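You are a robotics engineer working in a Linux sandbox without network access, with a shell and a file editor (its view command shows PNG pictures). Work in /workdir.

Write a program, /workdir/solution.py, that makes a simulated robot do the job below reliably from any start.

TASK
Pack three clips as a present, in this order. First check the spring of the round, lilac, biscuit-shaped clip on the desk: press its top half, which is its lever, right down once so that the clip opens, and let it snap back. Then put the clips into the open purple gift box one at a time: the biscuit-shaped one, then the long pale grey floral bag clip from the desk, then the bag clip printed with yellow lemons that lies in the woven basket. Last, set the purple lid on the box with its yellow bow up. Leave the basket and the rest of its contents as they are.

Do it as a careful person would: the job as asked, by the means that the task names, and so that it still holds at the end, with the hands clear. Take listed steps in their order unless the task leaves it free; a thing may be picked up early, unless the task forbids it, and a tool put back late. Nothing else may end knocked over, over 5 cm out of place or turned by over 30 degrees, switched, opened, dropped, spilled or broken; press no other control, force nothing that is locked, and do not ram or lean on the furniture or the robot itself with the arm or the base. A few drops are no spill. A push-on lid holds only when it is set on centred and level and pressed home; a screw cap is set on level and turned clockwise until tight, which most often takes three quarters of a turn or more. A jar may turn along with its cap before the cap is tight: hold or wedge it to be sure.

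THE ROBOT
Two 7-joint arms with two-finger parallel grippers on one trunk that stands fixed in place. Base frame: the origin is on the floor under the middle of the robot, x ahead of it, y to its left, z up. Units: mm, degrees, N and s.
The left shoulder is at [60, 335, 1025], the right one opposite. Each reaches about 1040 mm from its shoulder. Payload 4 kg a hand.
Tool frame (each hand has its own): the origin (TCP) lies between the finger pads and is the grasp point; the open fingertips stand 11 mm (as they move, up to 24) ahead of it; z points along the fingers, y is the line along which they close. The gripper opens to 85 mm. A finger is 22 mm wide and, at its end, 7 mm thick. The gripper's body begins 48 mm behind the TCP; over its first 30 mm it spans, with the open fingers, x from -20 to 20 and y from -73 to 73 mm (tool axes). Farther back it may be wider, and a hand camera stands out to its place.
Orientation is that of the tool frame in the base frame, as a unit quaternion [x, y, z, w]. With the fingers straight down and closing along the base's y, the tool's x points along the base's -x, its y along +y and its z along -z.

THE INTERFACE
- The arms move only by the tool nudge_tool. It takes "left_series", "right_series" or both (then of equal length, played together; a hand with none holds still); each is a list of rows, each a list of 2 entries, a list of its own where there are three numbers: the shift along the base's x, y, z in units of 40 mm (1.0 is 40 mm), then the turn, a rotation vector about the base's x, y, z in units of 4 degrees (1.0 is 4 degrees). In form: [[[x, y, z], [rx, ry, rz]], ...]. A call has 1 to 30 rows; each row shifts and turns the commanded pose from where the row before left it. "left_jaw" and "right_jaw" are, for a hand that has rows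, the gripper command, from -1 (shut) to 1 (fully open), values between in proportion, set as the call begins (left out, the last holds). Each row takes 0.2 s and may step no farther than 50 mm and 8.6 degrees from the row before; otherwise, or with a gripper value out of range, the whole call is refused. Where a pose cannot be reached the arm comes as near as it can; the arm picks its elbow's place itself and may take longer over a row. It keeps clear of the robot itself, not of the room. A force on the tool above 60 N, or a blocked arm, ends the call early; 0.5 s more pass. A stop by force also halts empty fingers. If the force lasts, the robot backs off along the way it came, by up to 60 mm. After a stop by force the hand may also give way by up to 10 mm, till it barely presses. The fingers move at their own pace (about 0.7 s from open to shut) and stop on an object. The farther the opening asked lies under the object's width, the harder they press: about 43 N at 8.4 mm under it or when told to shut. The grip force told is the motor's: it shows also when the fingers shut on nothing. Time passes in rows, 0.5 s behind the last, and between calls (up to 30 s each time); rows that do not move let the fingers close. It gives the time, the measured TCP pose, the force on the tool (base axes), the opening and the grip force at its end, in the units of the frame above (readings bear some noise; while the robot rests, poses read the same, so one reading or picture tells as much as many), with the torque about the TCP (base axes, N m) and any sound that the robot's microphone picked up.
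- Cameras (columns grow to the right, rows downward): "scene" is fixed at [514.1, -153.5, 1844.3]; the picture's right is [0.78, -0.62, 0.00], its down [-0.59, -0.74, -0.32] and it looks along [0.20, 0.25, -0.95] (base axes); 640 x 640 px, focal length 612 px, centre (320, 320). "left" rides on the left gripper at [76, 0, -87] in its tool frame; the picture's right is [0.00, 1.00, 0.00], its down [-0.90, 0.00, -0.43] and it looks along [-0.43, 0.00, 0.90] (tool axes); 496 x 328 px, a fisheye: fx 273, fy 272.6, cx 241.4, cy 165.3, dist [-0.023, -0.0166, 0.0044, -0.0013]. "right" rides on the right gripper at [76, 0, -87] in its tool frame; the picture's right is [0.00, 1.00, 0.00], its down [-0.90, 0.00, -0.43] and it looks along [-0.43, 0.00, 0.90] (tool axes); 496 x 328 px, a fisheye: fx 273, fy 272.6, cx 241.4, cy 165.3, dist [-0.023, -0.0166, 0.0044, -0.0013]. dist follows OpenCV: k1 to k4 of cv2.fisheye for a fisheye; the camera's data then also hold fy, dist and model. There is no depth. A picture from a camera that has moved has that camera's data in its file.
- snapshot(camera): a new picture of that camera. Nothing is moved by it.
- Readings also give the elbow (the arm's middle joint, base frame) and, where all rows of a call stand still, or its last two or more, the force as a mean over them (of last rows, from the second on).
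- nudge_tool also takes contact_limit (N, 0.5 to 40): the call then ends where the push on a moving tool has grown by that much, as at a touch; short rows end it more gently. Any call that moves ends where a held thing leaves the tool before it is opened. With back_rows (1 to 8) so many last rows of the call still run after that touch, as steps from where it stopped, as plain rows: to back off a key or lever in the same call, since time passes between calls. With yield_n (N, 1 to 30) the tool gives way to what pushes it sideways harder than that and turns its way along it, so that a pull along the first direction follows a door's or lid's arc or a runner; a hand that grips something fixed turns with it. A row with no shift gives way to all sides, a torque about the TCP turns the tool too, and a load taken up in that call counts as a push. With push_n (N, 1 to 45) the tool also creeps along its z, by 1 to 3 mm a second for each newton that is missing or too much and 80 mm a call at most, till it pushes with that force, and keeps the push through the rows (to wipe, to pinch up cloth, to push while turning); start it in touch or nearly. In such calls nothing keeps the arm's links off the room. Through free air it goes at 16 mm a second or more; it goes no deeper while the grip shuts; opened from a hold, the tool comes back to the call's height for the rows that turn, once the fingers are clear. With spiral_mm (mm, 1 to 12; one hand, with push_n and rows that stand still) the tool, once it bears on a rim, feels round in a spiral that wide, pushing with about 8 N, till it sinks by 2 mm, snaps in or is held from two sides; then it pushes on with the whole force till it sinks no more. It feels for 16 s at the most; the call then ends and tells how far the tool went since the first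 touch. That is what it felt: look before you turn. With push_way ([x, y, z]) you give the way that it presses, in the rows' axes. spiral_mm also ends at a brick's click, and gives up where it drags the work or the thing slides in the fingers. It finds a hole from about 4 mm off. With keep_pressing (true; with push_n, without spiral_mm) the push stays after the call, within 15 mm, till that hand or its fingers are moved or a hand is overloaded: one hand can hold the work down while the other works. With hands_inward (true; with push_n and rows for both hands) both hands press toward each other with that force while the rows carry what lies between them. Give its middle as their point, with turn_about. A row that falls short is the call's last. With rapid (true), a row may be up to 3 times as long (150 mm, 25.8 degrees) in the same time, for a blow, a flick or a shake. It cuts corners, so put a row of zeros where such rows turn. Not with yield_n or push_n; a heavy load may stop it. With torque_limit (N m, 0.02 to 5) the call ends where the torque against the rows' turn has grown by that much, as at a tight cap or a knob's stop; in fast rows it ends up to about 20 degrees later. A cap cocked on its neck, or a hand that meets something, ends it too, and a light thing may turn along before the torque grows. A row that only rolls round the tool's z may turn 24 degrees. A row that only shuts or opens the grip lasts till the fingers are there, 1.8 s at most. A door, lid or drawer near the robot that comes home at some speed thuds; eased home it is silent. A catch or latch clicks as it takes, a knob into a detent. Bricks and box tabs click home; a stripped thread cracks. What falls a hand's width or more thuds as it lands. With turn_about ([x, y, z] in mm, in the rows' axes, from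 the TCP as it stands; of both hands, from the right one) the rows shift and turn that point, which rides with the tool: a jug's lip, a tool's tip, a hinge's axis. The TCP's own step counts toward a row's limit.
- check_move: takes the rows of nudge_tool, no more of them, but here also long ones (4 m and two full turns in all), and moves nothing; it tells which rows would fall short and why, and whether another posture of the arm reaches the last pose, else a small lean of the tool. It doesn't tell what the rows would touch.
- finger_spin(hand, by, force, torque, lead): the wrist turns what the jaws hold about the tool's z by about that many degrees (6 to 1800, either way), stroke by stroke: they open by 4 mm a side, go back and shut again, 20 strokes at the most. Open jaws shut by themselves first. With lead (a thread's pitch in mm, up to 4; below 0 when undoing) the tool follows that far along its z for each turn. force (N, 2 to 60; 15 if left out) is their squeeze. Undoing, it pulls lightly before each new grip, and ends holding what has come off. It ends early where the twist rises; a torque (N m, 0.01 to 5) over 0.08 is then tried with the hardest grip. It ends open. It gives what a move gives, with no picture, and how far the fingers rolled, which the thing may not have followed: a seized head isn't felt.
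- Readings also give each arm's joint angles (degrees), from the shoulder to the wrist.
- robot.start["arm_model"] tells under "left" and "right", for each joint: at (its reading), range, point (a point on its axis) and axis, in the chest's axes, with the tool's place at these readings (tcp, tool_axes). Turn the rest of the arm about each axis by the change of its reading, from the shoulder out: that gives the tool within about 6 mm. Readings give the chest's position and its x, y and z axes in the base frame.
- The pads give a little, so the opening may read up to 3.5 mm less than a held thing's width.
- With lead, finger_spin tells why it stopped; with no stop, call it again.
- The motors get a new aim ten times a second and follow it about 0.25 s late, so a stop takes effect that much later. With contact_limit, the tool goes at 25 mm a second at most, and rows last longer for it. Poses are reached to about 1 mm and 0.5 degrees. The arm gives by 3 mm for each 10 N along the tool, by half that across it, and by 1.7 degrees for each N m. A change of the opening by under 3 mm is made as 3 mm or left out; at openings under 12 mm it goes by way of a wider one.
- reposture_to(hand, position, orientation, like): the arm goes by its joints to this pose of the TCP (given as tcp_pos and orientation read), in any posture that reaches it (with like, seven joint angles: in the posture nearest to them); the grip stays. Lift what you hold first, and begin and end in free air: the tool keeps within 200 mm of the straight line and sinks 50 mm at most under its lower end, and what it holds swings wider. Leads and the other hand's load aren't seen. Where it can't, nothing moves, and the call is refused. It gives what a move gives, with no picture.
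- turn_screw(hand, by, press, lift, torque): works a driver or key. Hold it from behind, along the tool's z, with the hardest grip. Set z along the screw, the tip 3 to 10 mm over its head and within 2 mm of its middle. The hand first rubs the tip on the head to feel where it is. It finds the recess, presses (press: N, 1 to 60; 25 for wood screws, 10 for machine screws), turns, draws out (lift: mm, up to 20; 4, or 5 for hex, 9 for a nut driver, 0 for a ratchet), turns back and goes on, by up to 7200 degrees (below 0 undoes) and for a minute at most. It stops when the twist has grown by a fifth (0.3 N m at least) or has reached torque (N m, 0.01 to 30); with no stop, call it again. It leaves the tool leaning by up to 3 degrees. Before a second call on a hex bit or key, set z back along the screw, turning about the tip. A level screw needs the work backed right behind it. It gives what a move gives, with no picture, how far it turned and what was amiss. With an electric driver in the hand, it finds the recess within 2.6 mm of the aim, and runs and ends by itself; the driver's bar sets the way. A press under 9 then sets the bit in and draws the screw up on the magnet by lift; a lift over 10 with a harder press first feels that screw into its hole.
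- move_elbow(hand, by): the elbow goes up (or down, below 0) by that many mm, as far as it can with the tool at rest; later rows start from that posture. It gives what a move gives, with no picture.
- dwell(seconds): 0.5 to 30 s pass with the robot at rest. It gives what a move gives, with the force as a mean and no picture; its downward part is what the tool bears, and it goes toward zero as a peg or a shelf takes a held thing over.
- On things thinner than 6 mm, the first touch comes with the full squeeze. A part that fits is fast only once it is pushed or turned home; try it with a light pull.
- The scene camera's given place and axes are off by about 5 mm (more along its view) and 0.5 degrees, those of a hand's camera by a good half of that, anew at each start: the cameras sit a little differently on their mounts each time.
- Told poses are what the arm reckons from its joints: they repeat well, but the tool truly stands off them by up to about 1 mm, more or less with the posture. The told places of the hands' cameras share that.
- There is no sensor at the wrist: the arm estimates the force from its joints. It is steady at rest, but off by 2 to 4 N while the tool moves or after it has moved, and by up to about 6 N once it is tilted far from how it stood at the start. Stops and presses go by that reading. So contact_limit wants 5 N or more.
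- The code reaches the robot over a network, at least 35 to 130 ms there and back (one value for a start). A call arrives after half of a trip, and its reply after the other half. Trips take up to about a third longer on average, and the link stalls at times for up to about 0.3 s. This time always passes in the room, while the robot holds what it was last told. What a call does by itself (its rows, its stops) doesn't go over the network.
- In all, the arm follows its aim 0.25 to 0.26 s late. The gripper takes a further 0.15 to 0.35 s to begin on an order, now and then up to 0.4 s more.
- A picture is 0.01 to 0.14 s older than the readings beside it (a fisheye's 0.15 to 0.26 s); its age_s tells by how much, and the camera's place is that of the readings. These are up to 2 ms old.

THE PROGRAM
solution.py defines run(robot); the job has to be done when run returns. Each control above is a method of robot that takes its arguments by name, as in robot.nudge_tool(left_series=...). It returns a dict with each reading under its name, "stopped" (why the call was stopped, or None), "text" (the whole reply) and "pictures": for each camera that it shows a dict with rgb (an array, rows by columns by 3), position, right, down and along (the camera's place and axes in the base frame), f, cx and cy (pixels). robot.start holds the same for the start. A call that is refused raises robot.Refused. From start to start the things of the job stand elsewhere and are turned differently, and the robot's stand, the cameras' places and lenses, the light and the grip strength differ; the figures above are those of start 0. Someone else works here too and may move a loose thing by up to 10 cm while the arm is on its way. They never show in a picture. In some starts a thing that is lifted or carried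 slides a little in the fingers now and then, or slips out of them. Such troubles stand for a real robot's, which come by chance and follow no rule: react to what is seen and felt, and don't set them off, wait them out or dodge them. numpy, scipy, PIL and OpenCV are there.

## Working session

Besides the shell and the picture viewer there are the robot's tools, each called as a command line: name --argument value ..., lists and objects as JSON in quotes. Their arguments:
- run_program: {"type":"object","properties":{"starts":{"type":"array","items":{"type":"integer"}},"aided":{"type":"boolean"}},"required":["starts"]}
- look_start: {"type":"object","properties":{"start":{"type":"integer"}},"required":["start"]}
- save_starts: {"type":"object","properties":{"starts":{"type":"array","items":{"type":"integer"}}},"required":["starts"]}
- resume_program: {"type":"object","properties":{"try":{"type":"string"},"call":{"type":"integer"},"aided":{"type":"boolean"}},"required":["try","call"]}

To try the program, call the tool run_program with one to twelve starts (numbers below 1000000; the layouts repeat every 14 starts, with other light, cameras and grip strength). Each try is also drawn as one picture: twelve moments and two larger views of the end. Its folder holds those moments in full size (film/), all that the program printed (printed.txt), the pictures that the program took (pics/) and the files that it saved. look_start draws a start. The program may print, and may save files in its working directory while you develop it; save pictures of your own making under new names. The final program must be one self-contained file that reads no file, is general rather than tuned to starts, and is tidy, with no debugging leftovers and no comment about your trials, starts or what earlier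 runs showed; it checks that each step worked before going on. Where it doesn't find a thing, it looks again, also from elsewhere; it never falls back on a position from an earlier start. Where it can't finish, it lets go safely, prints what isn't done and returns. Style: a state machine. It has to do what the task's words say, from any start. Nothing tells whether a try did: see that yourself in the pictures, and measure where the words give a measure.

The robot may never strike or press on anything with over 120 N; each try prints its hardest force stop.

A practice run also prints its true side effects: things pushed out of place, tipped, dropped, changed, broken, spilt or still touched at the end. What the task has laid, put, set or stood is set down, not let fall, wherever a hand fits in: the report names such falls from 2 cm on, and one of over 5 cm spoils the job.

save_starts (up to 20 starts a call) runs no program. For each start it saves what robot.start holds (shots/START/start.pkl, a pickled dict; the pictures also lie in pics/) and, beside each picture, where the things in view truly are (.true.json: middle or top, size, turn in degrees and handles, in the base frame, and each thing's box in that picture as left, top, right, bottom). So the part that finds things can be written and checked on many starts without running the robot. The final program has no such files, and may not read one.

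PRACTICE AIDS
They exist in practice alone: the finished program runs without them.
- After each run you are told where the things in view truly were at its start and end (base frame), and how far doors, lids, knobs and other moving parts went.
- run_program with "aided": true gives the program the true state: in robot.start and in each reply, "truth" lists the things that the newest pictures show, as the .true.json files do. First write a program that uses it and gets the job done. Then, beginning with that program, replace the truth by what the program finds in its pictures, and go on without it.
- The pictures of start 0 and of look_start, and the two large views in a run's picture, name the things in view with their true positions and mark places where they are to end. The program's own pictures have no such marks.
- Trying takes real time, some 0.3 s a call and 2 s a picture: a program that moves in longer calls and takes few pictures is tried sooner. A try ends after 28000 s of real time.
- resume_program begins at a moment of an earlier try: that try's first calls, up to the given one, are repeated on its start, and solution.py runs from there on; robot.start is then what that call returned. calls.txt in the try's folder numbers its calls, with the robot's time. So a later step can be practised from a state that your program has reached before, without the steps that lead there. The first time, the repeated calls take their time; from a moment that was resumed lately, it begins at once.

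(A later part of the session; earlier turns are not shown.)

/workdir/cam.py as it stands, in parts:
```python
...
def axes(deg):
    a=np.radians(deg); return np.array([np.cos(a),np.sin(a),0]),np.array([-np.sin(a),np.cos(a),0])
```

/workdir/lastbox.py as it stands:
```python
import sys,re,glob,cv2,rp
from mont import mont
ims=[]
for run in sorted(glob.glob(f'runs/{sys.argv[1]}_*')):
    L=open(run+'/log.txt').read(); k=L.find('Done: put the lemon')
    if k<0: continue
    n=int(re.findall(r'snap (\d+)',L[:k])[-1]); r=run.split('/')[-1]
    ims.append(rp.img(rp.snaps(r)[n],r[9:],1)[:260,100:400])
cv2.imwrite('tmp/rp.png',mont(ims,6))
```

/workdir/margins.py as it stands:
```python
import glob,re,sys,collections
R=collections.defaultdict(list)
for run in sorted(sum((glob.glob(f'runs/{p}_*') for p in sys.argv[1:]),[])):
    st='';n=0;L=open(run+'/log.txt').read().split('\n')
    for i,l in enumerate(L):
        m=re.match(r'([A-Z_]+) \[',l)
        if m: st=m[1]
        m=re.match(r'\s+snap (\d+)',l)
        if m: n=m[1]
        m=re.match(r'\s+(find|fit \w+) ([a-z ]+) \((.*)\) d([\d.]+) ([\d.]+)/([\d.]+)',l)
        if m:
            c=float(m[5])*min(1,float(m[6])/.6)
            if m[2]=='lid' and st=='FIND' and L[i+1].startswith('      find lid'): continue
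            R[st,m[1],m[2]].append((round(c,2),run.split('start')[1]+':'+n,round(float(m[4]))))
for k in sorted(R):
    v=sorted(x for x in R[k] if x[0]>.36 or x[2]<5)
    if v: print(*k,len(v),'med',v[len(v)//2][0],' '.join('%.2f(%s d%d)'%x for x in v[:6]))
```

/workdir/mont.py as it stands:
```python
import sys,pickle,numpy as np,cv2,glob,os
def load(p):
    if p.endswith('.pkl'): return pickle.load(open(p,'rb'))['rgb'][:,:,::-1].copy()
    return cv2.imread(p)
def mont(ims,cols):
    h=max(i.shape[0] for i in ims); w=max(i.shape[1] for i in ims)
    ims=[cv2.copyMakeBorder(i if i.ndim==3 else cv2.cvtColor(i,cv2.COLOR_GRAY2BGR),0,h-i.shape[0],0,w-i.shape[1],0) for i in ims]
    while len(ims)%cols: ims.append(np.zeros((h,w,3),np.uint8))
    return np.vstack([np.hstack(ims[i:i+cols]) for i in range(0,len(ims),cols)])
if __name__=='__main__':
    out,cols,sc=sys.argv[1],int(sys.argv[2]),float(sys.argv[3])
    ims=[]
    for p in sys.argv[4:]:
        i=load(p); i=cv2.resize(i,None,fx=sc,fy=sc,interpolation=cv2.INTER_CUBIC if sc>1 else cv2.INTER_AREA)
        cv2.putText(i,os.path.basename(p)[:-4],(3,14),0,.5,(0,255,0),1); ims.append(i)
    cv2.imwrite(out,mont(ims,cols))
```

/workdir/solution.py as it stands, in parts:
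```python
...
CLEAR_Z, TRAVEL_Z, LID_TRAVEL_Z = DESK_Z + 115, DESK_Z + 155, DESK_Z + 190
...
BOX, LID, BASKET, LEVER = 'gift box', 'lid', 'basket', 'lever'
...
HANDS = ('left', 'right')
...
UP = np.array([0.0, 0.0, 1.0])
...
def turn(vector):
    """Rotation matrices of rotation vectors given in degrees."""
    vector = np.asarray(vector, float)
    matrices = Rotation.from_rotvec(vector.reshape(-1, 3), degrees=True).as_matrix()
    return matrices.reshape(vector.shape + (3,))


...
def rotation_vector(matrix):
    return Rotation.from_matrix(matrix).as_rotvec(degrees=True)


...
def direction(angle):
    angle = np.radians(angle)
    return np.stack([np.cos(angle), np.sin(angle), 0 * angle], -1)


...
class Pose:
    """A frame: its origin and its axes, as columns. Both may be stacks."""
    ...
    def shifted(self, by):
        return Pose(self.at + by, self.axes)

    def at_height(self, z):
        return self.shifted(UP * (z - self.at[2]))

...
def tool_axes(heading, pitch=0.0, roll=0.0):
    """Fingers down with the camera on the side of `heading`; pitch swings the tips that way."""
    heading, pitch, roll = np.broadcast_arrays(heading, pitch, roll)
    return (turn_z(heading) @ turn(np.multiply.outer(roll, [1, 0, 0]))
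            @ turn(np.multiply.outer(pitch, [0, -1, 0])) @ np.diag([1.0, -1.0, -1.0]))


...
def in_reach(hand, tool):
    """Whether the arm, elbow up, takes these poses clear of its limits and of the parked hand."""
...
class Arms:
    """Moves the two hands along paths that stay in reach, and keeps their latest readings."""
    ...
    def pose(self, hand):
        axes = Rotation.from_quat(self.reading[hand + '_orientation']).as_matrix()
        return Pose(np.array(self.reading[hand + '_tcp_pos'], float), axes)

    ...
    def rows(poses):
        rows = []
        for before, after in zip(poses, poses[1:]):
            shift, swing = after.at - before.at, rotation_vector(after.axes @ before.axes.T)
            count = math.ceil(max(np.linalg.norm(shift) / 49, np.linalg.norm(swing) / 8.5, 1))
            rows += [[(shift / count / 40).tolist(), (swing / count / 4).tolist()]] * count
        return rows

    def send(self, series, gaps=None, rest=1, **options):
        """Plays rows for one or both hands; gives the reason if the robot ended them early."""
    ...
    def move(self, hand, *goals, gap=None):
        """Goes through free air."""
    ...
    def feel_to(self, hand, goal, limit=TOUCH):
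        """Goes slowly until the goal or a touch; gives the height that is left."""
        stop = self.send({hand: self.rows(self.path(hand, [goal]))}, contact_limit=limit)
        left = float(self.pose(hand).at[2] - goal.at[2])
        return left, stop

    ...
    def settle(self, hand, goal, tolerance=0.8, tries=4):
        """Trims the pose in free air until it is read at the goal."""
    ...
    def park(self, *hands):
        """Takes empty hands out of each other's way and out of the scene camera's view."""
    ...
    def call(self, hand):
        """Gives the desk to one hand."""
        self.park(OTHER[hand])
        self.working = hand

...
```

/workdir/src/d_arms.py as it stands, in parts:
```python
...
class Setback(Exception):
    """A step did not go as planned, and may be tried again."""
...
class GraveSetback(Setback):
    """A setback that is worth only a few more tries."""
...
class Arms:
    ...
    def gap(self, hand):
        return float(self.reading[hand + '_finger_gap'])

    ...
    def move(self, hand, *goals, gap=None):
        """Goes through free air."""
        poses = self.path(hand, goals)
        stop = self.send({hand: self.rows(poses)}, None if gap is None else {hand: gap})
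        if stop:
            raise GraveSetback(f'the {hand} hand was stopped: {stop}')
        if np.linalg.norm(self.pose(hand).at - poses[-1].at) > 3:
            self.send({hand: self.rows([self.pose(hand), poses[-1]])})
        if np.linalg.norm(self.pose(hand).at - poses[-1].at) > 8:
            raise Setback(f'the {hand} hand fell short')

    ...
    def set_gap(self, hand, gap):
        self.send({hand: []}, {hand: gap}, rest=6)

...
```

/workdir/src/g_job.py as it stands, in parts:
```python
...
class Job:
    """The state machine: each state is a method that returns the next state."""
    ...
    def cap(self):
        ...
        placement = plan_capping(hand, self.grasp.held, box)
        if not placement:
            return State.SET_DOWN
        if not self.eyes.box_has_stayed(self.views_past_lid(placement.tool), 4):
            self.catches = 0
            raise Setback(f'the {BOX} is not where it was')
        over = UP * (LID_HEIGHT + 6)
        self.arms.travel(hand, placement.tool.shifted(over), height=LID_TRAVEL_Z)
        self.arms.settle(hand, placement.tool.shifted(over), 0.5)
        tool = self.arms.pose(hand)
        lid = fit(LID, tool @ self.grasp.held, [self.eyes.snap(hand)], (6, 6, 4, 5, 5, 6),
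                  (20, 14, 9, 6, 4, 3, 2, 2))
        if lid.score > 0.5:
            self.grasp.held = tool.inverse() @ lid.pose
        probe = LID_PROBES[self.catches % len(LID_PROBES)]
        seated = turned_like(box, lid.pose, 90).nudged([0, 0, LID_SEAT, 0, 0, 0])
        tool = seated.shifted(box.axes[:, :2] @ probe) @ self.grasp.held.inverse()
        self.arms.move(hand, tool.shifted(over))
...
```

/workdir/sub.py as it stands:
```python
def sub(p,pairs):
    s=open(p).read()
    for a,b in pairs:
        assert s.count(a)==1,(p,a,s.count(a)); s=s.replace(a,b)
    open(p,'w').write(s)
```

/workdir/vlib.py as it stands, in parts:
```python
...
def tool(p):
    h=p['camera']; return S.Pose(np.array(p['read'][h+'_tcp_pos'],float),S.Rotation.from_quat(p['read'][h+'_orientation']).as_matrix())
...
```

```bash
cd /workdir && python margins.py 014; python lastbox.py 014; grep -n "" runs/014_start135/log.txt | sed -n '/FIND \[.lid/,$p' | cut -c1-175
```

```text
CALIBRATE find gift box 86 med 0.83 0.69(125:3 d2) 0.69(127:3 d1) 0.71(129:8 d1) 0.73(125:2 d8) 0.73(135:3 d1) 0.74(131:8 d1)
CALIBRATE fit calibrate gift box 24 med 0.83 0.74(129:8 d2) 0.75(133:8 d1) 0.76(125:5 d2) 0.76(127:5 d2) 0.77(131:8 d1) 0.79(124:8 d1)
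CAP find gift box 28 med 0.59 0.48(135:48 d3) 0.48(135:51 d8) 0.49(125:50 d3) 0.50(135:53 d2) 0.52(127:38 d2) 0.52(133:42 d1)
CAP fit box_has_stayed gift box 14 med 0.59 0.52(125:50 d1) 0.52(135:48 d2) 0.52(135:51 d2) 0.53(127:38 d2) 0.53(135:53 d2) 0.55(133:42 d2)
CAP fit cap lid 13 med 0.86 0.80(128:41 d0) 0.82(124:39 d1) 0.83(125:51 d0) 0.84(132:40 d0) 0.84(135:54 d3) 0.86(127:39 d0)
CHECK find biscuit clip 12 med 0.61 0.52(129:24 d2) 0.52(133:20 d1) 0.56(128:22 d2) 0.56(132:21 d1) 0.58(131:20 d0) 0.60(130:25 d2)
CHECK find gift box 42 med 0.84 0.73(129:36 d1) 0.74(124:20 d1) 0.74(125:27 d2) 0.74(133:30 d2) 0.74(133:36 d1) 0.75(135:24 d2)
CHECK find grey floral clip 12 med 0.46 0.36(131:26 d4) 0.38(124:26 d2) 0.38(125:34 d2) 0.38(133:30 d5) 0.41(135:36 d5) 0.42(129:30 d2)
CHECK find lemon clip 12 med 0.49 0.19(130:37 d2) 0.23(125:44 d0) 0.36(129:36 d4) 0.44(133:36 d2) 0.46(131:32 d2) 0.47(124:32 d6)
FIND find biscuit clip 52 med 0.91 0.62(126:10 d1) 0.64(134:10 d1) 0.64(135:10 d0) 0.66(129:10 d0) 0.67(125:10 d0) 0.68(124:10 d0)
FIND find gift box 13 med 0.81 0.74(125:46 d1) 0.76(127:34 d2) 0.78(135:44 d1) 0.79(124:34 d2) 0.79(134:34 d2) 0.80(129:44 d2)
FIND find grey floral clip 20 med 0.84 0.59(135:30 d127) 0.72(126:21 d8) 0.77(124:21 d12) 0.79(128:23 d12) 0.79(135:26 d0) 0.80(133:25 d20)
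FIND find lemon clip 13 med 0.66 0.56(129:31 d5) 0.62(125:39 d7) 0.64(124:27 d8) 0.64(133:31 d14) 0.65(127:27 d5) 0.65(128:29 d8)
FIND find lid 26 med 0.95 0.38(133:37 d32) 0.49(129:43 d14) 0.51(129:42 d10) 0.94(125:45 d12) 0.94(125:52 d1) 0.94(128:35 d5)
FIND fit find basket 12 med 0.47 0.39(129:31 d8) 0.40(133:31 d14) 0.43(131:27 d11) 0.44(134:27 d11) 0.45(130:32 d5) 0.47(125:35 d16)
FIND fit recognise lid 2 med 0.96 0.92(129:43 d0) 0.96(133:37 d0)
PICK find biscuit clip 26 med 0.92 0.85(127:17 d0) 0.87(128:19 d1) 0.87(131:17 d1) 0.90(124:17 d1) 0.90(134:16 d0) 0.91(131:16 d1)
PICK find grey floral clip 34 med 0.78 0.60(125:26 d0) 0.63(124:23 d1) 0.64(130:28 d1) 0.67(133:27 d0) 0.68(125:31 d1) 0.68(126:23 d1)
PICK find lemon clip 26 med 0.66 0.52(125:41 d2) 0.61(129:32 d1) 0.61(133:32 d1) 0.63(125:40 d3) 0.63(131:28 d0) 0.63(131:29 d1)
PICK find lid 26 med 0.89 0.72(132:36 d0) 0.74(131:35 d1) 0.75(124:35 d1) 0.76(131:36 d2) 0.77(132:37 d1) 0.80(124:36 d0)
PRESS find biscuit clip 26 med 0.86 0.00(134:13 d0) 0.61(125:13 d1) 0.61(130:18 d0) 0.62(124:13 d0) 0.65(132:13 d1) 0.70(129:13 d1)
STOW find gift box 72 med 0.59 0.30(124:25 d1) 0.33(125:33 d1) 0.34(125:19 d1) 0.34(126:25 d2) 0.35(131:25 d2) 0.35(135:19 d1)
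STOW fit box_has_stayed gift box 72 med 0.59 0.30(124:25 d0) 0.32(125:33 d0) 0.36(126:25 d0) 0.37(131:25 d0) 0.38(135:41 d0) 0.39(125:19 d1)
221:FIND ['lid']
222:    259.1 l n13 [399.6, 419.4, 1030.1] h-0 l0 F[0.8, -0.5, 0.6] g85.1/0.0 q[103, -4, 71, 20]  
223:    261.3 r n8 [682.3, -494.7, 925.8] h0 l15 F[1.3, -0.2, -0.2] g84.8/0.0 q[70, 20, 56, 3]  
224:    snap 43 right
225:      find lid (732.1 -502.6 760.4 y37.9 t0.0) d7.6 0.97/1.00
226:    264.5 r n11 [495.3, -129.1, 937.0] h-0 l15 F[-1.8, 2.1, 0.6] g84.8/0.0 q[104, 27, 45, -52]  
227:    snap 44 right
228:      find gift box (547.1 -127.9 760.1 y74.5 t0.0) d1.4 0.78/1.00
229:PICK ['lid']
230:      grasp right [ 732.1 -502.6  816.9] rel 5 lean [0. 0. 0.] gap 44 cost 0.0
231:    267.9 r n11 [731.6, -502.1, 914.1] h43 l0 F[-0.1, 0.8, 2.1] g44.8/0.1 q[21, 32, 95, 51]  
232:    snap 45 right
233:      find lid (731.7 -502.9 760.1 y37.8 t0.0) d0.5 0.89/0.91
234:    271.8 r n3 [732.1, -503.2, 847.7] h43 l0 F[-0.4, 0.9, 1.7] g44.8/0.0 q[31, 32, 85, 48] CL 
235:    snap 46 right
236:      find lid (731.1 -502.7 759.9 y37.9 t0.1) d0.7 0.91/0.81
237:    273.1 r n2 [731.1, -502.5, 847.7] h43 l0 F[-0.1, 0.6, 0.3] g44.8/0.0 q[32, 32, 85, 48]  
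238:    274.1 r n2 [731.1, -502.2, 846.1] h43 l0 F[0.1, 0.9, 0.1] g44.8/0.0 q[32, 32, 84, 48]  
239:    275.1 r n2 [731.2, -502.9, 847.4] h43 l0 F[0.3, 1.6, 0.0] g44.8/0.1 q[32, 32, 84, 47]  
240:    277.1 r n2 [731.1, -502.1, 816.0] h43 l0 F[-0.7, 1.6, 2.0] g44.8/0.1 q[35, 32, 81, 47] CL 
241:    279.5 r n6 [731.1, -502.0, 816.3] h43 l0 F[-3.0, 1.8, 3.3] g17.6/24.9 q[35, 32, 81, 47]  
242:    280.5 r n2 [731.8, -502.5, 847.2] h43 l0 F[-1.4, 0.7, 0.9] g17.1/24.9 q[32, 31, 85, 48]  
243:    282.1 r n4 [731.4, -502.8, 950.5] h43 l1 F[0.8, 0.4, 0.0] g17.1/25.4 q[16, 30, 99, 52]  
244:CAP ['lid']
245:    284.6 r n8 [511.0, -325.1, 974.3] h-11 l0 F[-0.2, 1.7, 0.4] g17.1/25.4 q[91, 12, 67, -23]  
246:    snap 47 right
247:    287.3 r n10 [583.7, 69.9, 975.2] h-10 l0 F[-1.1, 2.2, 0.6] g17.1/24.8 q[31, 20, 94, -54]  
248:    snap 48 right
249:      find gift box (546.5 -129.3 760.1 y74.9 t0.0) d1.6 0.59/0.98
250:      find gift box (546.3 -125.4 760.0 y74.3 t0.0) d2.6 0.48/1.00
251:      fit box_has_stayed gift box (546.1 -127.4 760.0 y74.8 t0.1) d1.9 0.52/1.00
252:    289.7 r n7 [547.4, -128.6, 922.1] h-10 l0 F[-1.0, 1.9, 0.5] g17.1/24.9 q[79, 18, 67, -46]  
253:    290.7 r n2 [547.5, -128.4, 920.9] h-10 l0 F[-1.0, 0.2, 1.1] g17.1/25.1 q[79, 18, 67, -46]  
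254:    291.7 r n2 [547.0, -127.3, 921.8] h-10 l0 F[-2.8, -0.2, -1.8] g17.1/25.1 q[80, 18, 66, -47]  
255:    292.7 r n2 [547.2, -128.5, 920.5] h-11 l0 F[-1.4, -0.7, 0.2] g17.1/24.7 q[80, 18, 66, -47]  
256:    293.7 r n2 [547.3, -127.1, 921.6] h-10 l0 F[0.2, 0.4, 0.9] g17.1/24.9 q[79, 18, 67, -46]  
257:    snap 49 right
258:      fit cap lid (546.3 -127.3 864.1 y-15.2 t0.8) d0.7 0.87/0.65
259:    294.8 r n2 [547.1, -128.7, 922.1] h-11 l1 F[-1.0, 0.9, 0.6] g17.1/25.0 q[80, 18, 65, -47]  
260:    295.8 r n2 [547.4, -127.3, 922.2] h-10 l0 F[0.5, 1.7, 0.5] g17.1/25.0 q[80, 18, 66, -47]  
261:    296.8 r n2 [547.4, -128.6, 922.2] h-11 l1 F[-0.1, 1.7, 1.1] g17.1/25.3 q[80, 18, 66, -47]  
262:    297.8 r n2 [547.4, -127.3, 922.2] h-10 l0 F[0.3, 1.7, 1.0] g17.1/25.1 q[79, 18, 66, -46]  
263:    298.8 r n2 [547.5, -128.6, 922.1] h-11 l1 F[-1.1, 1.8, 0.7] g17.1/25.4 q[80, 18, 66, -47]  
264:    300.8 r n3 [548.3, -127.7, 901.9] h-10 l0 F[0.1, 2.9, 2.4] g17.1/25.4 q[82, 18, 63, -47] CL ["stopped in row 2 (right hand): the force on the tool changed by as much a
265:Setback in CAP: the lid caught on the rim
266:RECOVER ['lid']
267:    302.0 r n3 [547.1, -127.9, 950.3] h-11 l0 F[-1.0, 1.2, 1.7] g17.1/25.6 q[77, 16, 70, -45]  
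268:CAP ['lid']
269:    303.9 r n6 [584.2, 68.5, 975.2] h-11 l1 F[-1.6, 2.3, -0.4] g17.1/25.2 q[33, 18, 93, -54]  
270:    snap 50 right
271:    306.7 r n10 [509.9, -324.7, 974.9] h-11 l0 F[0.2, 0.5, 2.0] g17.1/24.6 q[91, 13, 66, -23]  
272:    snap 51 right
273:      find gift box (539.6 -124.7 760.0 y73.9 t0.0) d8.1 0.48/1.00
274:      find gift box (540.2 -128.9 760.1 y74.3 t0.0) d7.0 0.57/0.99
275:      fit box_has_stayed gift box (539.7 -126.9 760.0 y74.2 t0.1) d2.1 0.52/1.00
276:Setback in CAP: the gift box is not where it was
277:RECOVER ['lid']
278:CAP ['lid']
279:    308.0 r n2 [502.8, -323.8, 975.4] h-11 l0 F[-0.9, 1.1, 0.3] g17.1/25.1 q[92, 12, 66, -22]  
280:    snap 52 right
281:    310.9 r n10 [577.8, 70.3, 975.1] h-11 l1 F[-1.6, 1.4, 0.0] g17.1/24.8 q[35, 18, 92, -55]  
282:    snap 53 right
283:      find gift box (539.2 -128.8 760.1 y74.5 t0.1) d1.9 0.58/1.00
284:      find gift box (540.2 -125.2 760.1 y73.9 t0.1) d1.8 0.50/1.00
285:      fit box_has_stayed gift box (539.6 -127.1 760.1 y74.2 t0.1) d1.7 0.53/1.00
286:    313.3 r n7 [539.2, -128.3, 921.6] h-11 l0 F[-0.5, 0.5, 1.7] g17.1/25.0 q[82, 18, 65, -48]  
287:    314.3 r n2 [540.8, -126.3, 922.1] h-11 l0 F[-0.7, -0.6, 1.1] g17.1/24.4 q[81, 18, 65, -48]  
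288:    315.3 r n2 [539.7, -126.6, 922.3] h-11 l0 F[0.8, -0.2, 1.3] g17.1/24.7 q[82, 18, 65, -48]  
289:    316.3 r n2 [540.0, -127.9, 922.1] h-10 l1 F[-1.2, 0.7, 0.2] g17.1/24.6 q[82, 17, 65, -47]  
290:    317.3 r n2 [539.8, -126.5, 922.1] h-11 l0 F[-1.2, 0.5, 1.4] g17.1/24.7 q[81, 18, 66, -48]  
291:    snap 54 right
292:      fit cap lid (536.1 -126.4 863.8 y-15.5 t4.6) d3.0 0.88/0.57
293:    318.4 r n2 [539.1, -127.1, 923.1] h-11 l4 F[-0.9, 0.7, 2.3] g17.1/24.4 q[86, 19, 60, -50]  
294:    319.4 r n2 [538.8, -126.0, 923.1] h-11 l4 F[-0.6, 0.4, 0.4] g17.1/24.9 q[86, 19, 60, -50]  
295:    320.4 r n2 [538.7, -126.3, 922.9] h-11 l5 F[0.4, 1.6, 0.8] g17.1/24.9 q[86, 20, 60, -51]  
296:    322.9 r n3 [539.8, -126.6, 887.7] h-11 l5 F[-1.8, -0.3, 3.9] g17.1/25.3 q[88, 21, 55, -52] CL ["stopped in row 2 (right hand): the force on the tool changed by as much
297:    325.1 r n6 [539.3, -126.7, 886.7] h-11 l5 F[-1.0, 0.1, 1.1] g26.3/0.1 q[89, 21, 55, -52]  
298:    326.1 r n2 [539.2, -126.7, 917.5] h-11 l5 F[-1.4, 1.3, 0.4] g26.3/0.0 q[86, 20, 59, -50]  
299:CHECK ['lid']
300:FIND ['lid']
301:    328.1 r n4 [491.3, -113.7, 994.8] h-15 l15 F[-1.6, 1.9, 1.9] g84.8/0.0 q[94, 23, 59, -63]  
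302:    snap 55 right
303:      find lid (539.9 -126.5 831.7 y-17.0 t0.8) d1.2 0.94/1.00
304:      find lid (539.9 -126.5 831.8 y-17.0 t0.7) d1.2 0.94/1.00
305:      find lid (539.9 -126.5 832.0 y-17.0 t0.8) d1.2 0.94/1.00
306:      find lid (539.9 -126.5 832.1 y-17.0 t0.8) d1.2 0.94/1.00
307:Done: set the lid on the box
308:RETREAT []
309:    331.6 r n9 [399.7, -419.7, 1029.5] h-0 l0 F[-1.1, 0.2, 1.4] g84.8/0.0 q[101, 2, 71, 13]  
```

View /workdir/tmp/rp.png

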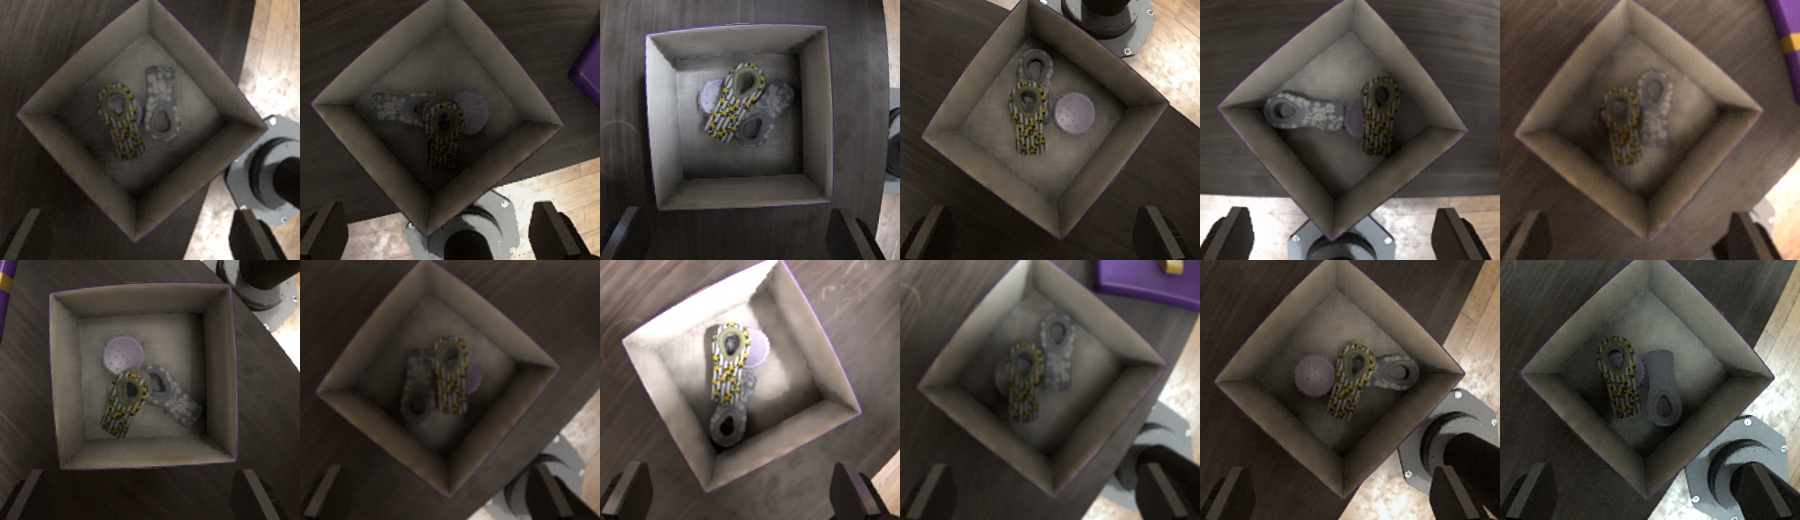

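```bash
cd /workdir && cp solution.py tmp/sol014.py && cat src/*.py > solution.py && cat >> solution.py <<'EOF'


def run(robot):
    A=Arms(robot); A.park(*HANDS); rng=np.random.default_rng(1); R={}
    np.set_printoptions(precision=2,suppress=True)
    for hand,x,y,h in [('right',547,-128,-11),('right',680,-85,20),('right',500,-30,60),('right',600,0,-40),('right',700,-160,0),('left',540,-20,-30),('left',620,-60,10)]:
        A.call(hand)
        for mode in ('settle','half','down','down2'):
          for rep in range(2):
            g=Pose(np.array([x,y,985.])+rng.normal(0,3,3),tool_axes(h+rng.normal(0,2)))
            A.move(hand,g.shifted([*rng.normal(0,40,2),80]))
            if mode=='settle':
                A.move(hand,g.shifted(UP*19)); A.settle(hand,g.shifted(UP*19),.5)
            if mode=='half':
                A.move(hand,g.shifted(UP*19))
                for _ in range(3):
                    n=A.pose(hand); t=g.shifted(UP*19)
                    A.send({hand:A.rows([n,Pose((n.at+t.at)/2,turn(rotation_vector(t.axes@n.axes.T)/2)@n.axes)])})
            if mode=='down':
                A.move(hand,g.shifted(UP*39)); A.feel_to(hand,g.shifted(UP*10),10)
            if mode=='down2':
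                A.move(hand,g.shifted(UP*39)); A.feel_to(hand,g.shifted(UP*22),10); A.feel_to(hand,g.shifted(UP*8),10)
            A.feel_to(hand,g,10)
            n=A.pose(hand); e=np.r_[n.at-g.at,rotation_vector(n.axes@g.axes.T)]
            R.setdefault(mode,[]).append(e)
    for m,e in R.items():
        e=np.array(e); print(m,'rms',np.sqrt((e**2).mean(0)),'max',np.abs(e).max(0))
EOF
```

```text
(no output)
```

run_program --starts '[135]' --aided true

```text
start 135: the program ran to its end; ended at 408 s after 298 calls; force stops 0; side effects: none; picture: runs/015_start135/film.png
truly, at the start (base frame, mm): biscuit clip lever middle [569.0, 25.0, 770.0], turned to -0.0 degrees (shut 0.0, open 16.0); biscuit shaped clip middle [569.0, 26.0, 764.0], turned 139.0 degrees; gift box middle [546.0, -128.0, 808.0], turned -16.0 degrees; grey floral bag clip middle [830.0, -219.0, 765.0], turned 71.0 degrees; lemon print bag clip middle [830.0, 233.0, 775.0], turned -69.0 degrees; box lid middle [731.0, -503.0, 786.0], turned -142.0 degrees
truly, at the end (base frame, mm): biscuit clip lever middle [569.0, 25.0, 770.0], turned to -0.0 degrees (shut 0.0, open 16.0); gift box middle [546.0, -128.0, 808.0], turned -16.0 degrees; grey floral bag clip middle [830.0, -219.0, 765.0], turned 71.0 degrees; lemon print bag clip middle [830.0, 233.0, 775.0], turned -69.0 degrees; box lid middle [731.0, -503.0, 786.0], turned -142.0 degrees; grey floral bag clip lever middle [833.0, -220.0, 772.0], turned to -0.0 degrees (shut 0.0, open 20.0); long marker cap middle [821.0, 132.0, 775.0], turned 83.0 degrees; lilac crystal pen middle [855.0, 148.0, 774.0], turned 85.0 degrees; white pencil middle [875.0, 137.0, 774.0], turned 83.0 degrees; black twin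 marker middle [886.0, 124.0, 775.0], turned 83.0 degrees; beaded pen middle [905.0, 108.0, 775.0], turned 85.0 degrees; flower sticky note pad middle [934.0, 62.0, 772.0], turned -90.0 degrees; empty tape core middle [950.0, -100.0, 767.0], turned -90.0 degrees; teal highlighter middle [879.0, 179.0, 776.0], turned 82.0 degrees; giant paper clip middle [884.0, 160.0, 771.0], turned -90.0 degrees; lemon print bag clip lever middle [828.0, 232.0, 781.0], turned to -0.0 degrees (shut 0.0, open 20.0)
truly, parts that move: biscuit clip lever turns from 0 (shut) to 16 (open) degrees: -0 at the start, -0 to -0 on the way, -0 at the end; grey floral bag clip lever turns from 0 (shut) to 20 (open) degrees: -0 at the start, -0 to -0 on the way, -0 at the end; label maker power key slides from 0 (shut) to 2 (open) mm: -0 at the start, -0 to -0 on the way, -0 at the end; label maker print key slides from 0 (shut) to 2 (open) mm: -0 at the start, -0 to -0 on the way, -0 at the end; label maker space key slides from 0 (shut) to 2 (open) mm: -0 at the start, -0 to -0 on the way, -0 at the end; label maker delete key slides from 0 (shut) to 2 (open) mm: -0 at the start, -0 to -0 on the way, -0 at the end; lemon print bag clip lever turns from 0 (shut) to 20 (open) degrees: -0 at the start, -0 to -0 on the way, -0 at the end; correction tape supply reel turns from 0 (shut) to 360 (open) degrees: -0 at the start, -0 to -0 on the way, -0 at the end
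settle rms [0.44 0.41 0.55 0.3  0.38 0.22] max [0.73 0.86 1.21 0.71 0.99 0.39]
half rms [0.69 0.57 0.52 0.38 0.51 0.21] max [1.88 1.03 1.23 1.2  1.74 0.41]
down rms [0.45 0.38 0.29 0.27 0.31 0.18] max [0.93 0.77 0.51 0.72 0.98 0.34]
down2 rms [0.28 0.47 0.4  0.44 0.63 0.26] max [0.68 1.15 0.62 1.14 1.67 0.46]
```

```bash
cd /workdir && python - <<'EOF'
from sub import sub
sub('src/d_arms.py',[
("""        if stop:
            raise GraveSetback(f'the {hand} hand was stopped: {stop}')
""","""        if stop and 'left the tool' in stop:
            raise Setback(f'what the {hand} hand held has slipped out')
        if stop:
            raise GraveSetback(f'the {hand} hand was stopped: {stop}')
""")])
sub('src/g_job.py',[
("""        self.arms.settle(hand, placement.tool.shifted(over), 0.5)
""","")])
EOF
cat > dev_drop.py <<'EOF'


_stow0=Job.stow; _dropped=set()
def _stow(self):
    name=self.thing
    if name in _dropped: return _stow0(self)
    _dropped.add(name); A=self.arms; hand=self.grasp.hand; p=A.pose(hand)
    rng=np.random.default_rng(int(abs(p.at[0])*100)); box=self.known[BOX]
    d=box.at-p.at; d[2]=0; n=np.linalg.norm(d)
    f=rng.uniform(0,max(n-150,0)); g=p.shifted(d/n*f).at_height(TRAVEL_Z+10)
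    for _ in range(30):
        t=Pose(g.at,turn(direction(rng.uniform(0,360))*rng.uniform(20,60))@g.axes)
        if in_reach(hand,t): break
    else: t=g
    A.move(hand,g,t); print('DROP',name,t.at.round(),'tilt %.0f'%(t@self.grasp.held).tilt)
    pose=t@self.grasp.held
    A.set_gap(hand,A.gap(hand)+12)
    raise Setback('dev drop')
Job.stow=_stow
EOF
cat src/*.py dev_spy.py dev_drop.py > solution.py
```

```text
(no output)
```

run_program --starts '[200,201,202,203,204,205]' --aided true

```text
start 200: the program ran to its end; ended at 416 s after 227 calls; force stops 0; side effects: none; picture: runs/016_start200/film.png
truly, at the start (base frame, mm): biscuit clip lever middle [641.0, 160.0, 770.0], turned to -0.0 degrees (shut 0.0, open 16.0); gift box middle [597.0, -5.0, 808.0], turned 138.0 degrees; grey floral bag clip middle [763.0, -39.0, 765.0], turned 111.0 degrees; lemon print bag clip middle [830.0, 283.0, 775.0], turned -69.0 degrees; box lid middle [670.0, -245.0, 786.0], turned -143.0 degrees
truly, at the end (base frame, mm): biscuit clip lever middle [624.0, -2.0, 774.0], turned to -0.0 degrees (shut 0.0, open 16.0); gift box middle [597.0, -5.0, 808.0], turned 138.0 degrees; grey floral bag clip middle [560.0, -6.0, 769.0], turned 93.0 degrees; box lid middle [598.0, -5.0, 857.0], turned 48.0 degrees
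truly, parts that move: biscuit clip lever turns from 0 (shut) to 16 (open) degrees: -0 at the start, -0 to 16 on the way, -0 at the end; grey floral bag clip lever turns from 0 (shut) to 20 (open) degrees: -0 at the start, -0 to -0 on the way, -0 at the end; lemon print bag clip lever turns from 0 (shut) to 20 (open) degrees: -0 at the start, -0 to 1.3 on the way, -0 at the end; correction tape supply reel turns from 0 (shut) to 360 (open) degrees: -0 at the start, -0 to -0 on the way, 0 at the end; label maker power key slides from 0 (shut) to 2 (open) mm: -0 at the start, -0 to -0 on the way, -0 at the end; label maker print key slides from 0 (shut) to 2 (open) mm: -0 at the start, -0 to -0 on the way, -0 at the end; label maker space key slides from 0 (shut) to 2 (open) mm: -0 at the start, -0 to -0 on the way, -0 at the end; label maker letter Z key slides from 0 (shut) to 2 (open) mm: -0 at the start, -0 to -0 on the way, -0 at the end
Setback in STOW: dev drop
Setback in STOW: dev drop
Setback in STOW: the gift box is not round the hand
Setback in STOW: the gift box is not round the hand
Setback in STOW: the gift box is not round the hand
Setback in STOW: the gift box is not round the hand
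Setback in STOW: dev drop steps done: 5

start 201: the program ran to its end; ended at 413 s after 211 calls; force stops 0; side effects: none; picture: runs/016_start201/film.png
truly, at the start (base frame, mm): biscuit clip lever middle [683.0, 171.0, 770.0], turned to -0.0 degrees (shut 0.0, open 16.0); biscuit shaped clip middle [682.0, 172.0, 764.0], turned -137.0 degrees; gift box middle [602.0, -22.0, 808.0], turned -84.0 degrees; lemon print bag clip middle [830.0, 283.0, 775.0], turned -69.0 degrees; box lid middle [770.0, -263.0, 786.0], turned 170.0 degrees
truly, at the end (base frame, mm): biscuit clip lever middle [588.0, -39.0, 774.0], turned to -0.0 degrees (shut 0.0, open 16.0); biscuit shaped clip middle [587.0, -40.0, 768.0], turned -29.0 degrees; gift box middle [602.0, -22.0, 809.0], turned -84.0 degrees; grey floral bag clip middle [853.0, 56.0, 765.0], turned -106.0 degrees; lemon print bag clip middle [830.0, 283.0, 775.0], turned -69.0 degrees; box lid middle [770.0, -263.0, 786.0], turned 170.0 degrees
truly, parts that move: biscuit clip lever turns from 0 (shut) to 16 (open) degrees: -0 at the start, -0 to 16 on the way, -0 at the end; grey floral bag clip lever turns from 0 (shut) to 20 (open) degrees: -0 at the start, -0 to -0 on the way, -0 at the end; lemon print bag clip lever turns from 0 (shut) to 20 (open) degrees: -0 at the start, -0 to -0 on the way, -0 at the end; label maker power key slides from 0 (shut) to 2 (open) mm: -0 at the start, -0 to -0 on the way, -0 at the end; correction tape supply reel turns from 0 (shut) to 360 (open) degrees: -0 at the start, -0 to -0 on the way, -0 at the end; label maker space key slides from 0 (shut) to 2 (open) mm: -0 at the start, -0 to -0 on the way, -0 at the end; label maker print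 key slides from 0 (shut) to 2 (open) mm: -0 at the start, -0 to -0 on the way, -0 at the end; tomato gift tag turns from -40 (shut) to 40 (open) degrees: -0 at the start, -0 to -0 on the way, -0 at the end
Setback in STOW: dev drop
Setback in STOW: dev drop
Setback in PICK: no hand can take the grey floral clip
Setback in PICK: no hand can take the grey floral clip
Setback in PICK: no hand can take the grey floral clip
Setback in PICK: no hand can take the grey floral clip
Setback in PICK: no hand can take the grey floral clip
Setback in PICK: no hand can take the grey floral clip
Setback in PICK: no hand can take the grey floral clip
Setback in PICK: no hand can take the grey floral clip
Setback in PICK: no hand can take the grey floral clip
Setback in PICK: no hand can take the grey floral clip
Setback in PICK: no hand can take the grey floral clip
Setback in PICK: no hand can take the grey floral clip
Setback in PICK: no hand can take the grey floral clip
Setback in PICK: no hand can take the grey floral clip
Not done: put the grey floral clip in the box
Not done: put the lemon clip in the box
Not done: set the lid on the box steps done: 2

start 202: the program ran to its end; ended at 442 s after 235 calls; force stops 0; side effects: none; picture: runs/016_start202/film.png
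truly, at the start (base frame, mm): biscuit clip lever middle [665.0, 96.0, 770.0], turned to -0.0 degrees (shut 0.0, open 16.0); biscuit shaped clip middle [664.0, 96.0, 764.0], turned -51.0 degrees; gift box middle [707.0, -166.0, 808.0], turned -107.0 degrees; lemon print bag clip middle [880.0, 283.0, 775.0], turned -69.0 degrees; box lid middle [699.0, -495.0, 786.0], turned 135.0 degrees
truly, at the end (base frame, mm): biscuit clip lever middle [719.0, -187.0, 774.0], turned to -0.0 degrees (shut 0.0, open 16.0); gift box middle [707.0, -166.0, 808.0], turned -107.0 degrees; grey floral bag clip middle [691.0, -133.0, 769.0], turned 28.0 degrees; lemon print bag clip middle [788.0, -33.0, 768.0], turned 52.0 degrees; box lid middle [699.0, -495.0, 786.0], turned 135.0 degrees
truly, parts that move: biscuit clip lever turns from 0 (shut) to 16 (open) degrees: -0 at the start, -0 to 16 on the way, -0 at the end; grey floral bag clip lever turns from 0 (shut) to 20 (open) degrees: -0 at the start, -0 to -0 on the way, -0 at the end; label maker power key slides from 0 (shut) to 2 (open) mm: -0 at the start, -0 to -0 on the way, -0 at the end; label maker print key slides from 0 (shut) to 2 (open) mm: -0 at the start, -0 to -0 on the way, -0 at the end; label maker space key slides from 0 (shut) to 2 (open) mm: -0 at the start, -0 to -0 on the way, -0 at the end; label maker delete key slides from 0 (shut) to 2 (open) mm: -0 at the start, -0 to -0 on the way, -0 at the end; top right drawer cabinet drawer slides from 0 (shut) to 315 (open) mm: 0 at the start, 0 to 0 on the way, 0 at the end; label maker letter Z key slides from 0 (shut) to 2 (open) mm: -0 at the start, -0 to -0 on the way, -0 at the end
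Setback in STOW: dev drop
Setback in STOW: dev drop
Setback in STOW: dev drop
Setback in FIND: the lemon clip is nowhere to be seen
Setback in FIND: the lemon clip is nowhere to be seen
Setback in FIND: the lemon clip is nowhere to be seen
Not done: put the lemon clip in the box
Not done: set the lid on the box steps done: 3

start 203: the program ran to its end; ended at 434 s after 247 calls; force stops 0; side effects: none; picture: runs/016_start203/film.png
truly, at the start (base frame, mm): biscuit clip lever middle [487.0, 140.0, 770.0], turned to -0.0 degrees (shut 0.0, open 16.0); biscuit shaped clip middle [487.0, 139.0, 764.0], turned 13.0 degrees; gift box middle [534.0, -63.0, 808.0], turned 80.0 degrees; grey floral bag clip middle [684.0, -137.0, 765.0], turned -103.0 degrees; lemon print bag clip middle [780.0, 333.0, 775.0], turned -69.0 degrees; box lid middle [500.0, -260.0, 786.0], turned 117.0 degrees
truly, at the end (base frame, mm): biscuit clip lever middle [553.0, -50.0, 766.0], turned to -0.0 degrees (shut 0.0, open 16.0); biscuit shaped clip middle [552.0, -51.0, 773.0], turned 125.0 degrees; gift box middle [534.0, -63.0, 808.0], turned 80.0 degrees; lemon print bag clip middle [732.0, 168.0, 765.0], turned -145.0 degrees; box lid middle [500.0, -260.0, 786.0], turned 117.0 degrees; floral pocket mirror middle [741.0, 455.0, 765.0], turned -130.0 degrees; grey floral bag clip lever middle [526.0, -79.0, 776.0], turned to -0.0 degrees (shut 0.0, open 20.0)
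truly, parts that move: biscuit clip lever turns from 0 (shut) to 16 (open) degrees: -0 at the start, -0 to 16 on the way, -0 at the end; grey floral bag clip lever turns from 0 (shut) to 20 (open) degrees: -0 at the start, -0 to -0 on the way, -0 at the end; top right drawer cabinet drawer slides from 0 (shut) to 315 (open) mm: 0 at the start, 0 to 0 on the way, 0 at the end; label maker power key slides from 0 (shut) to 2 (open) mm: -0 at the start, -0 to -0 on the way, -0 at the end; label maker print key slides from 0 (shut) to 2 (open) mm: -0 at the start, -0 to -0 on the way, -0 at the end; label maker space key slides from 0 (shut) to 2 (open) mm: -0 at the start, -0 to -0 on the way, -0 at the end; label maker delete key slides from 0 (shut) to 2 (open) mm: -0 at the start, -0 to -0 on the way, -0 at the end; lemon print bag clip lever turns from 0 (shut) to 20 (open) degrees: -0 at the start, -0 to -0 on the way, -0 at the end
Setback in STOW: dev drop
Setback in STOW: dev drop
Setback in STOW: dev drop
Setback in PICK: no hand can take the lemon clip
Setback in PICK: no hand can take the lemon clip
Setback in PICK: no hand can take the lemon clip
Setback in PICK: no hand can take the lemon clip
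Setback in PICK: no hand can take the lemon clip
Setback in PICK: no hand can take the lemon clip
Setback in PICK: no hand can take the lemon clip
Setback in PICK: no hand can take the lemon clip
Setback in PICK: no hand can take the lemon clip
Setback in PICK: no hand can take the lemon clip
Setback in PICK: no hand can take the lemon clip
Setback in PICK: no hand can take the lemon clip
Setback in PICK: no hand can take the lemon clip
Setback in PICK: no hand can take the lemon clip
Not done: put the lemon clip in the box
Not done: set the lid on the box steps done: 3

start 204: the program ran to its end; ended at 409 s after 208 calls; force stops 0; side effects: none; picture: runs/016_start204/film.png
truly, at the start (base frame, mm): biscuit clip lever middle [557.0, 115.0, 770.0], turned to -0.0 degrees (shut 0.0, open 16.0); gift box middle [541.0, -23.0, 808.0], turned 166.0 degrees; grey floral bag clip middle [804.0, -186.0, 765.0], turned -142.0 degrees; lemon print bag clip middle [830.0, 283.0, 775.0], turned -69.0 degrees; box lid middle [731.0, -527.0, 786.0], turned 102.0 degrees
truly, at the end (base frame, mm): biscuit clip lever middle [522.0, -34.0, 774.0], turned to -0.0 degrees (shut 0.0, open 16.0); gift box middle [541.0, -23.0, 808.0], turned 166.0 degrees; grey floral bag clip middle [966.0, -107.0, 765.0], turned 177.0 degrees; box lid middle [731.0, -527.0, 786.0], turned 102.0 degrees
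truly, parts that move: biscuit clip lever turns from 0 (shut) to 16 (open) degrees: -0 at the start, -0 to 16 on the way, -0 at the end; grey floral bag clip lever turns from 0 (shut) to 20 (open) degrees: -0 at the start, -0 to -0 on the way, -0 at the end; lemon print bag clip lever turns from 0 (shut) to 20 (open) degrees: -0 at the start, -0 to -0 on the way, -0 at the end; correction tape supply reel turns from 0 (shut) to 360 (open) degrees: -0 at the start, -0 to -0 on the way, -0 at the end; label maker power key slides from 0 (shut) to 2 (open) mm: -0 at the start, -0 to -0 on the way, -0 at the end; label maker print key slides from 0 (shut) to 2 (open) mm: -0 at the start, -0 to -0 on the way, -0 at the end; label maker space key slides from 0 (shut) to 2 (open) mm: -0 at the start, -0 to -0 on the way, -0 at the end; label maker delete key slides from 0 (shut) to 2 (open) mm: -0 at the start, -0 to -0 on the way, -0 at the end
Setback in STOW: dev drop
Setback in STOW: dev drop
Setback in FIND: the lemon clip is nowhere to be seen
Setback in FIND: the lemon clip is nowhere to be seen
Setback in FIND: the lemon clip is nowhere to be seen
Not done: put the lemon clip in the box
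Not done: set the lid on the box steps done: 3

start 205: the program ran to its end; ended at 522 s after 240 calls; force stops 0; side effects: none; picture: runs/016_start205/film.png
truly, at the start (base frame, mm): biscuit clip lever middle [569.0, 25.0, 770.0], turned to -0.0 degrees (shut 0.0, open 16.0); biscuit shaped clip middle [569.0, 26.0, 764.0], turned 139.0 degrees; gift box middle [546.0, -128.0, 808.0], turned -16.0 degrees; grey floral bag clip middle [830.0, -219.0, 765.0], turned 71.0 degrees; lemon print bag clip middle [830.0, 233.0, 775.0], turned -69.0 degrees; box lid middle [731.0, -503.0, 786.0], turned -142.0 degrees
truly, at the end (base frame, mm): biscuit clip lever middle [558.0, -147.0, 774.0], turned to -0.0 degrees (shut 0.0, open 16.0); gift box middle [546.0, -128.0, 808.0], turned -16.0 degrees; grey floral bag clip middle [620.0, -165.0, 776.0], turned 63.0 degrees; lemon print bag clip middle [830.0, 233.0, 775.0], turned -69.0 degrees; box lid middle [731.0, -503.0, 786.0], turned -142.0 degrees; grey floral bag clip lever middle [627.0, -165.0, 776.0], turned to -0.0 degrees (shut 0.0, open 20.0)
truly, parts that move: biscuit clip lever turns from 0 (shut) to 16 (open) degrees: -0 at the start, -0 to 16 on the way, -0 at the end; grey floral bag clip lever turns from 0 (shut) to 20 (open) degrees: -0 at the start, -0 to -0 on the way, -0 at the end; lemon print bag clip lever turns from 0 (shut) to 20 (open) degrees: -0 at the start, -0 to -0 on the way, -0 at the end; correction tape supply reel turns from 0 (shut) to 360 (open) degrees: -0 at the start, -0 to -0 on the way, -0 at the end; label maker power key slides from 0 (shut) to 2 (open) mm: -0 at the start, -0 to -0 on the way, -0 at the end; label maker print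 key slides from 0 (shut) to 2 (open) mm: -0 at the start, -0 to -0 on the way, -0 at the end; label maker space key slides from 0 (shut) to 2 (open) mm: -0 at the start, -0 to -0 on the way, -0 at the end; label maker delete key slides from 0 (shut) to 2 (open) mm: -0 at the start, -0 to -0 on the way, -0 at the end
Setback in STOW: dev drop
Setback in STOW: dev drop
Setback in PICK: no hand can take the grey floral clip
Setback in PICK: no hand can take the grey floral clip
Setback in PICK: no hand can take the grey floral clip
Setback in PICK: no hand can take the grey floral clip
Setback in PICK: no hand can take the grey floral clip
Setback in PICK: no hand can take the grey floral clip
Setback in PICK: no hand can take the grey floral clip
Setback in PICK: no hand can take the grey floral clip
Setback in PICK: no hand can take the grey floral clip
Setback in PICK: no hand can take the grey floral clip
Setback in PICK: no hand can take the grey floral clip
Setback in PICK: no hand can take the grey floral clip
Setback in PICK: no hand can take the grey floral clip
Setback in PICK: no hand can take the grey floral clip
Not done: put the grey floral clip in the box
Not done: put the lemon clip in the box
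Not done: set the lid on the box steps done: 2
```

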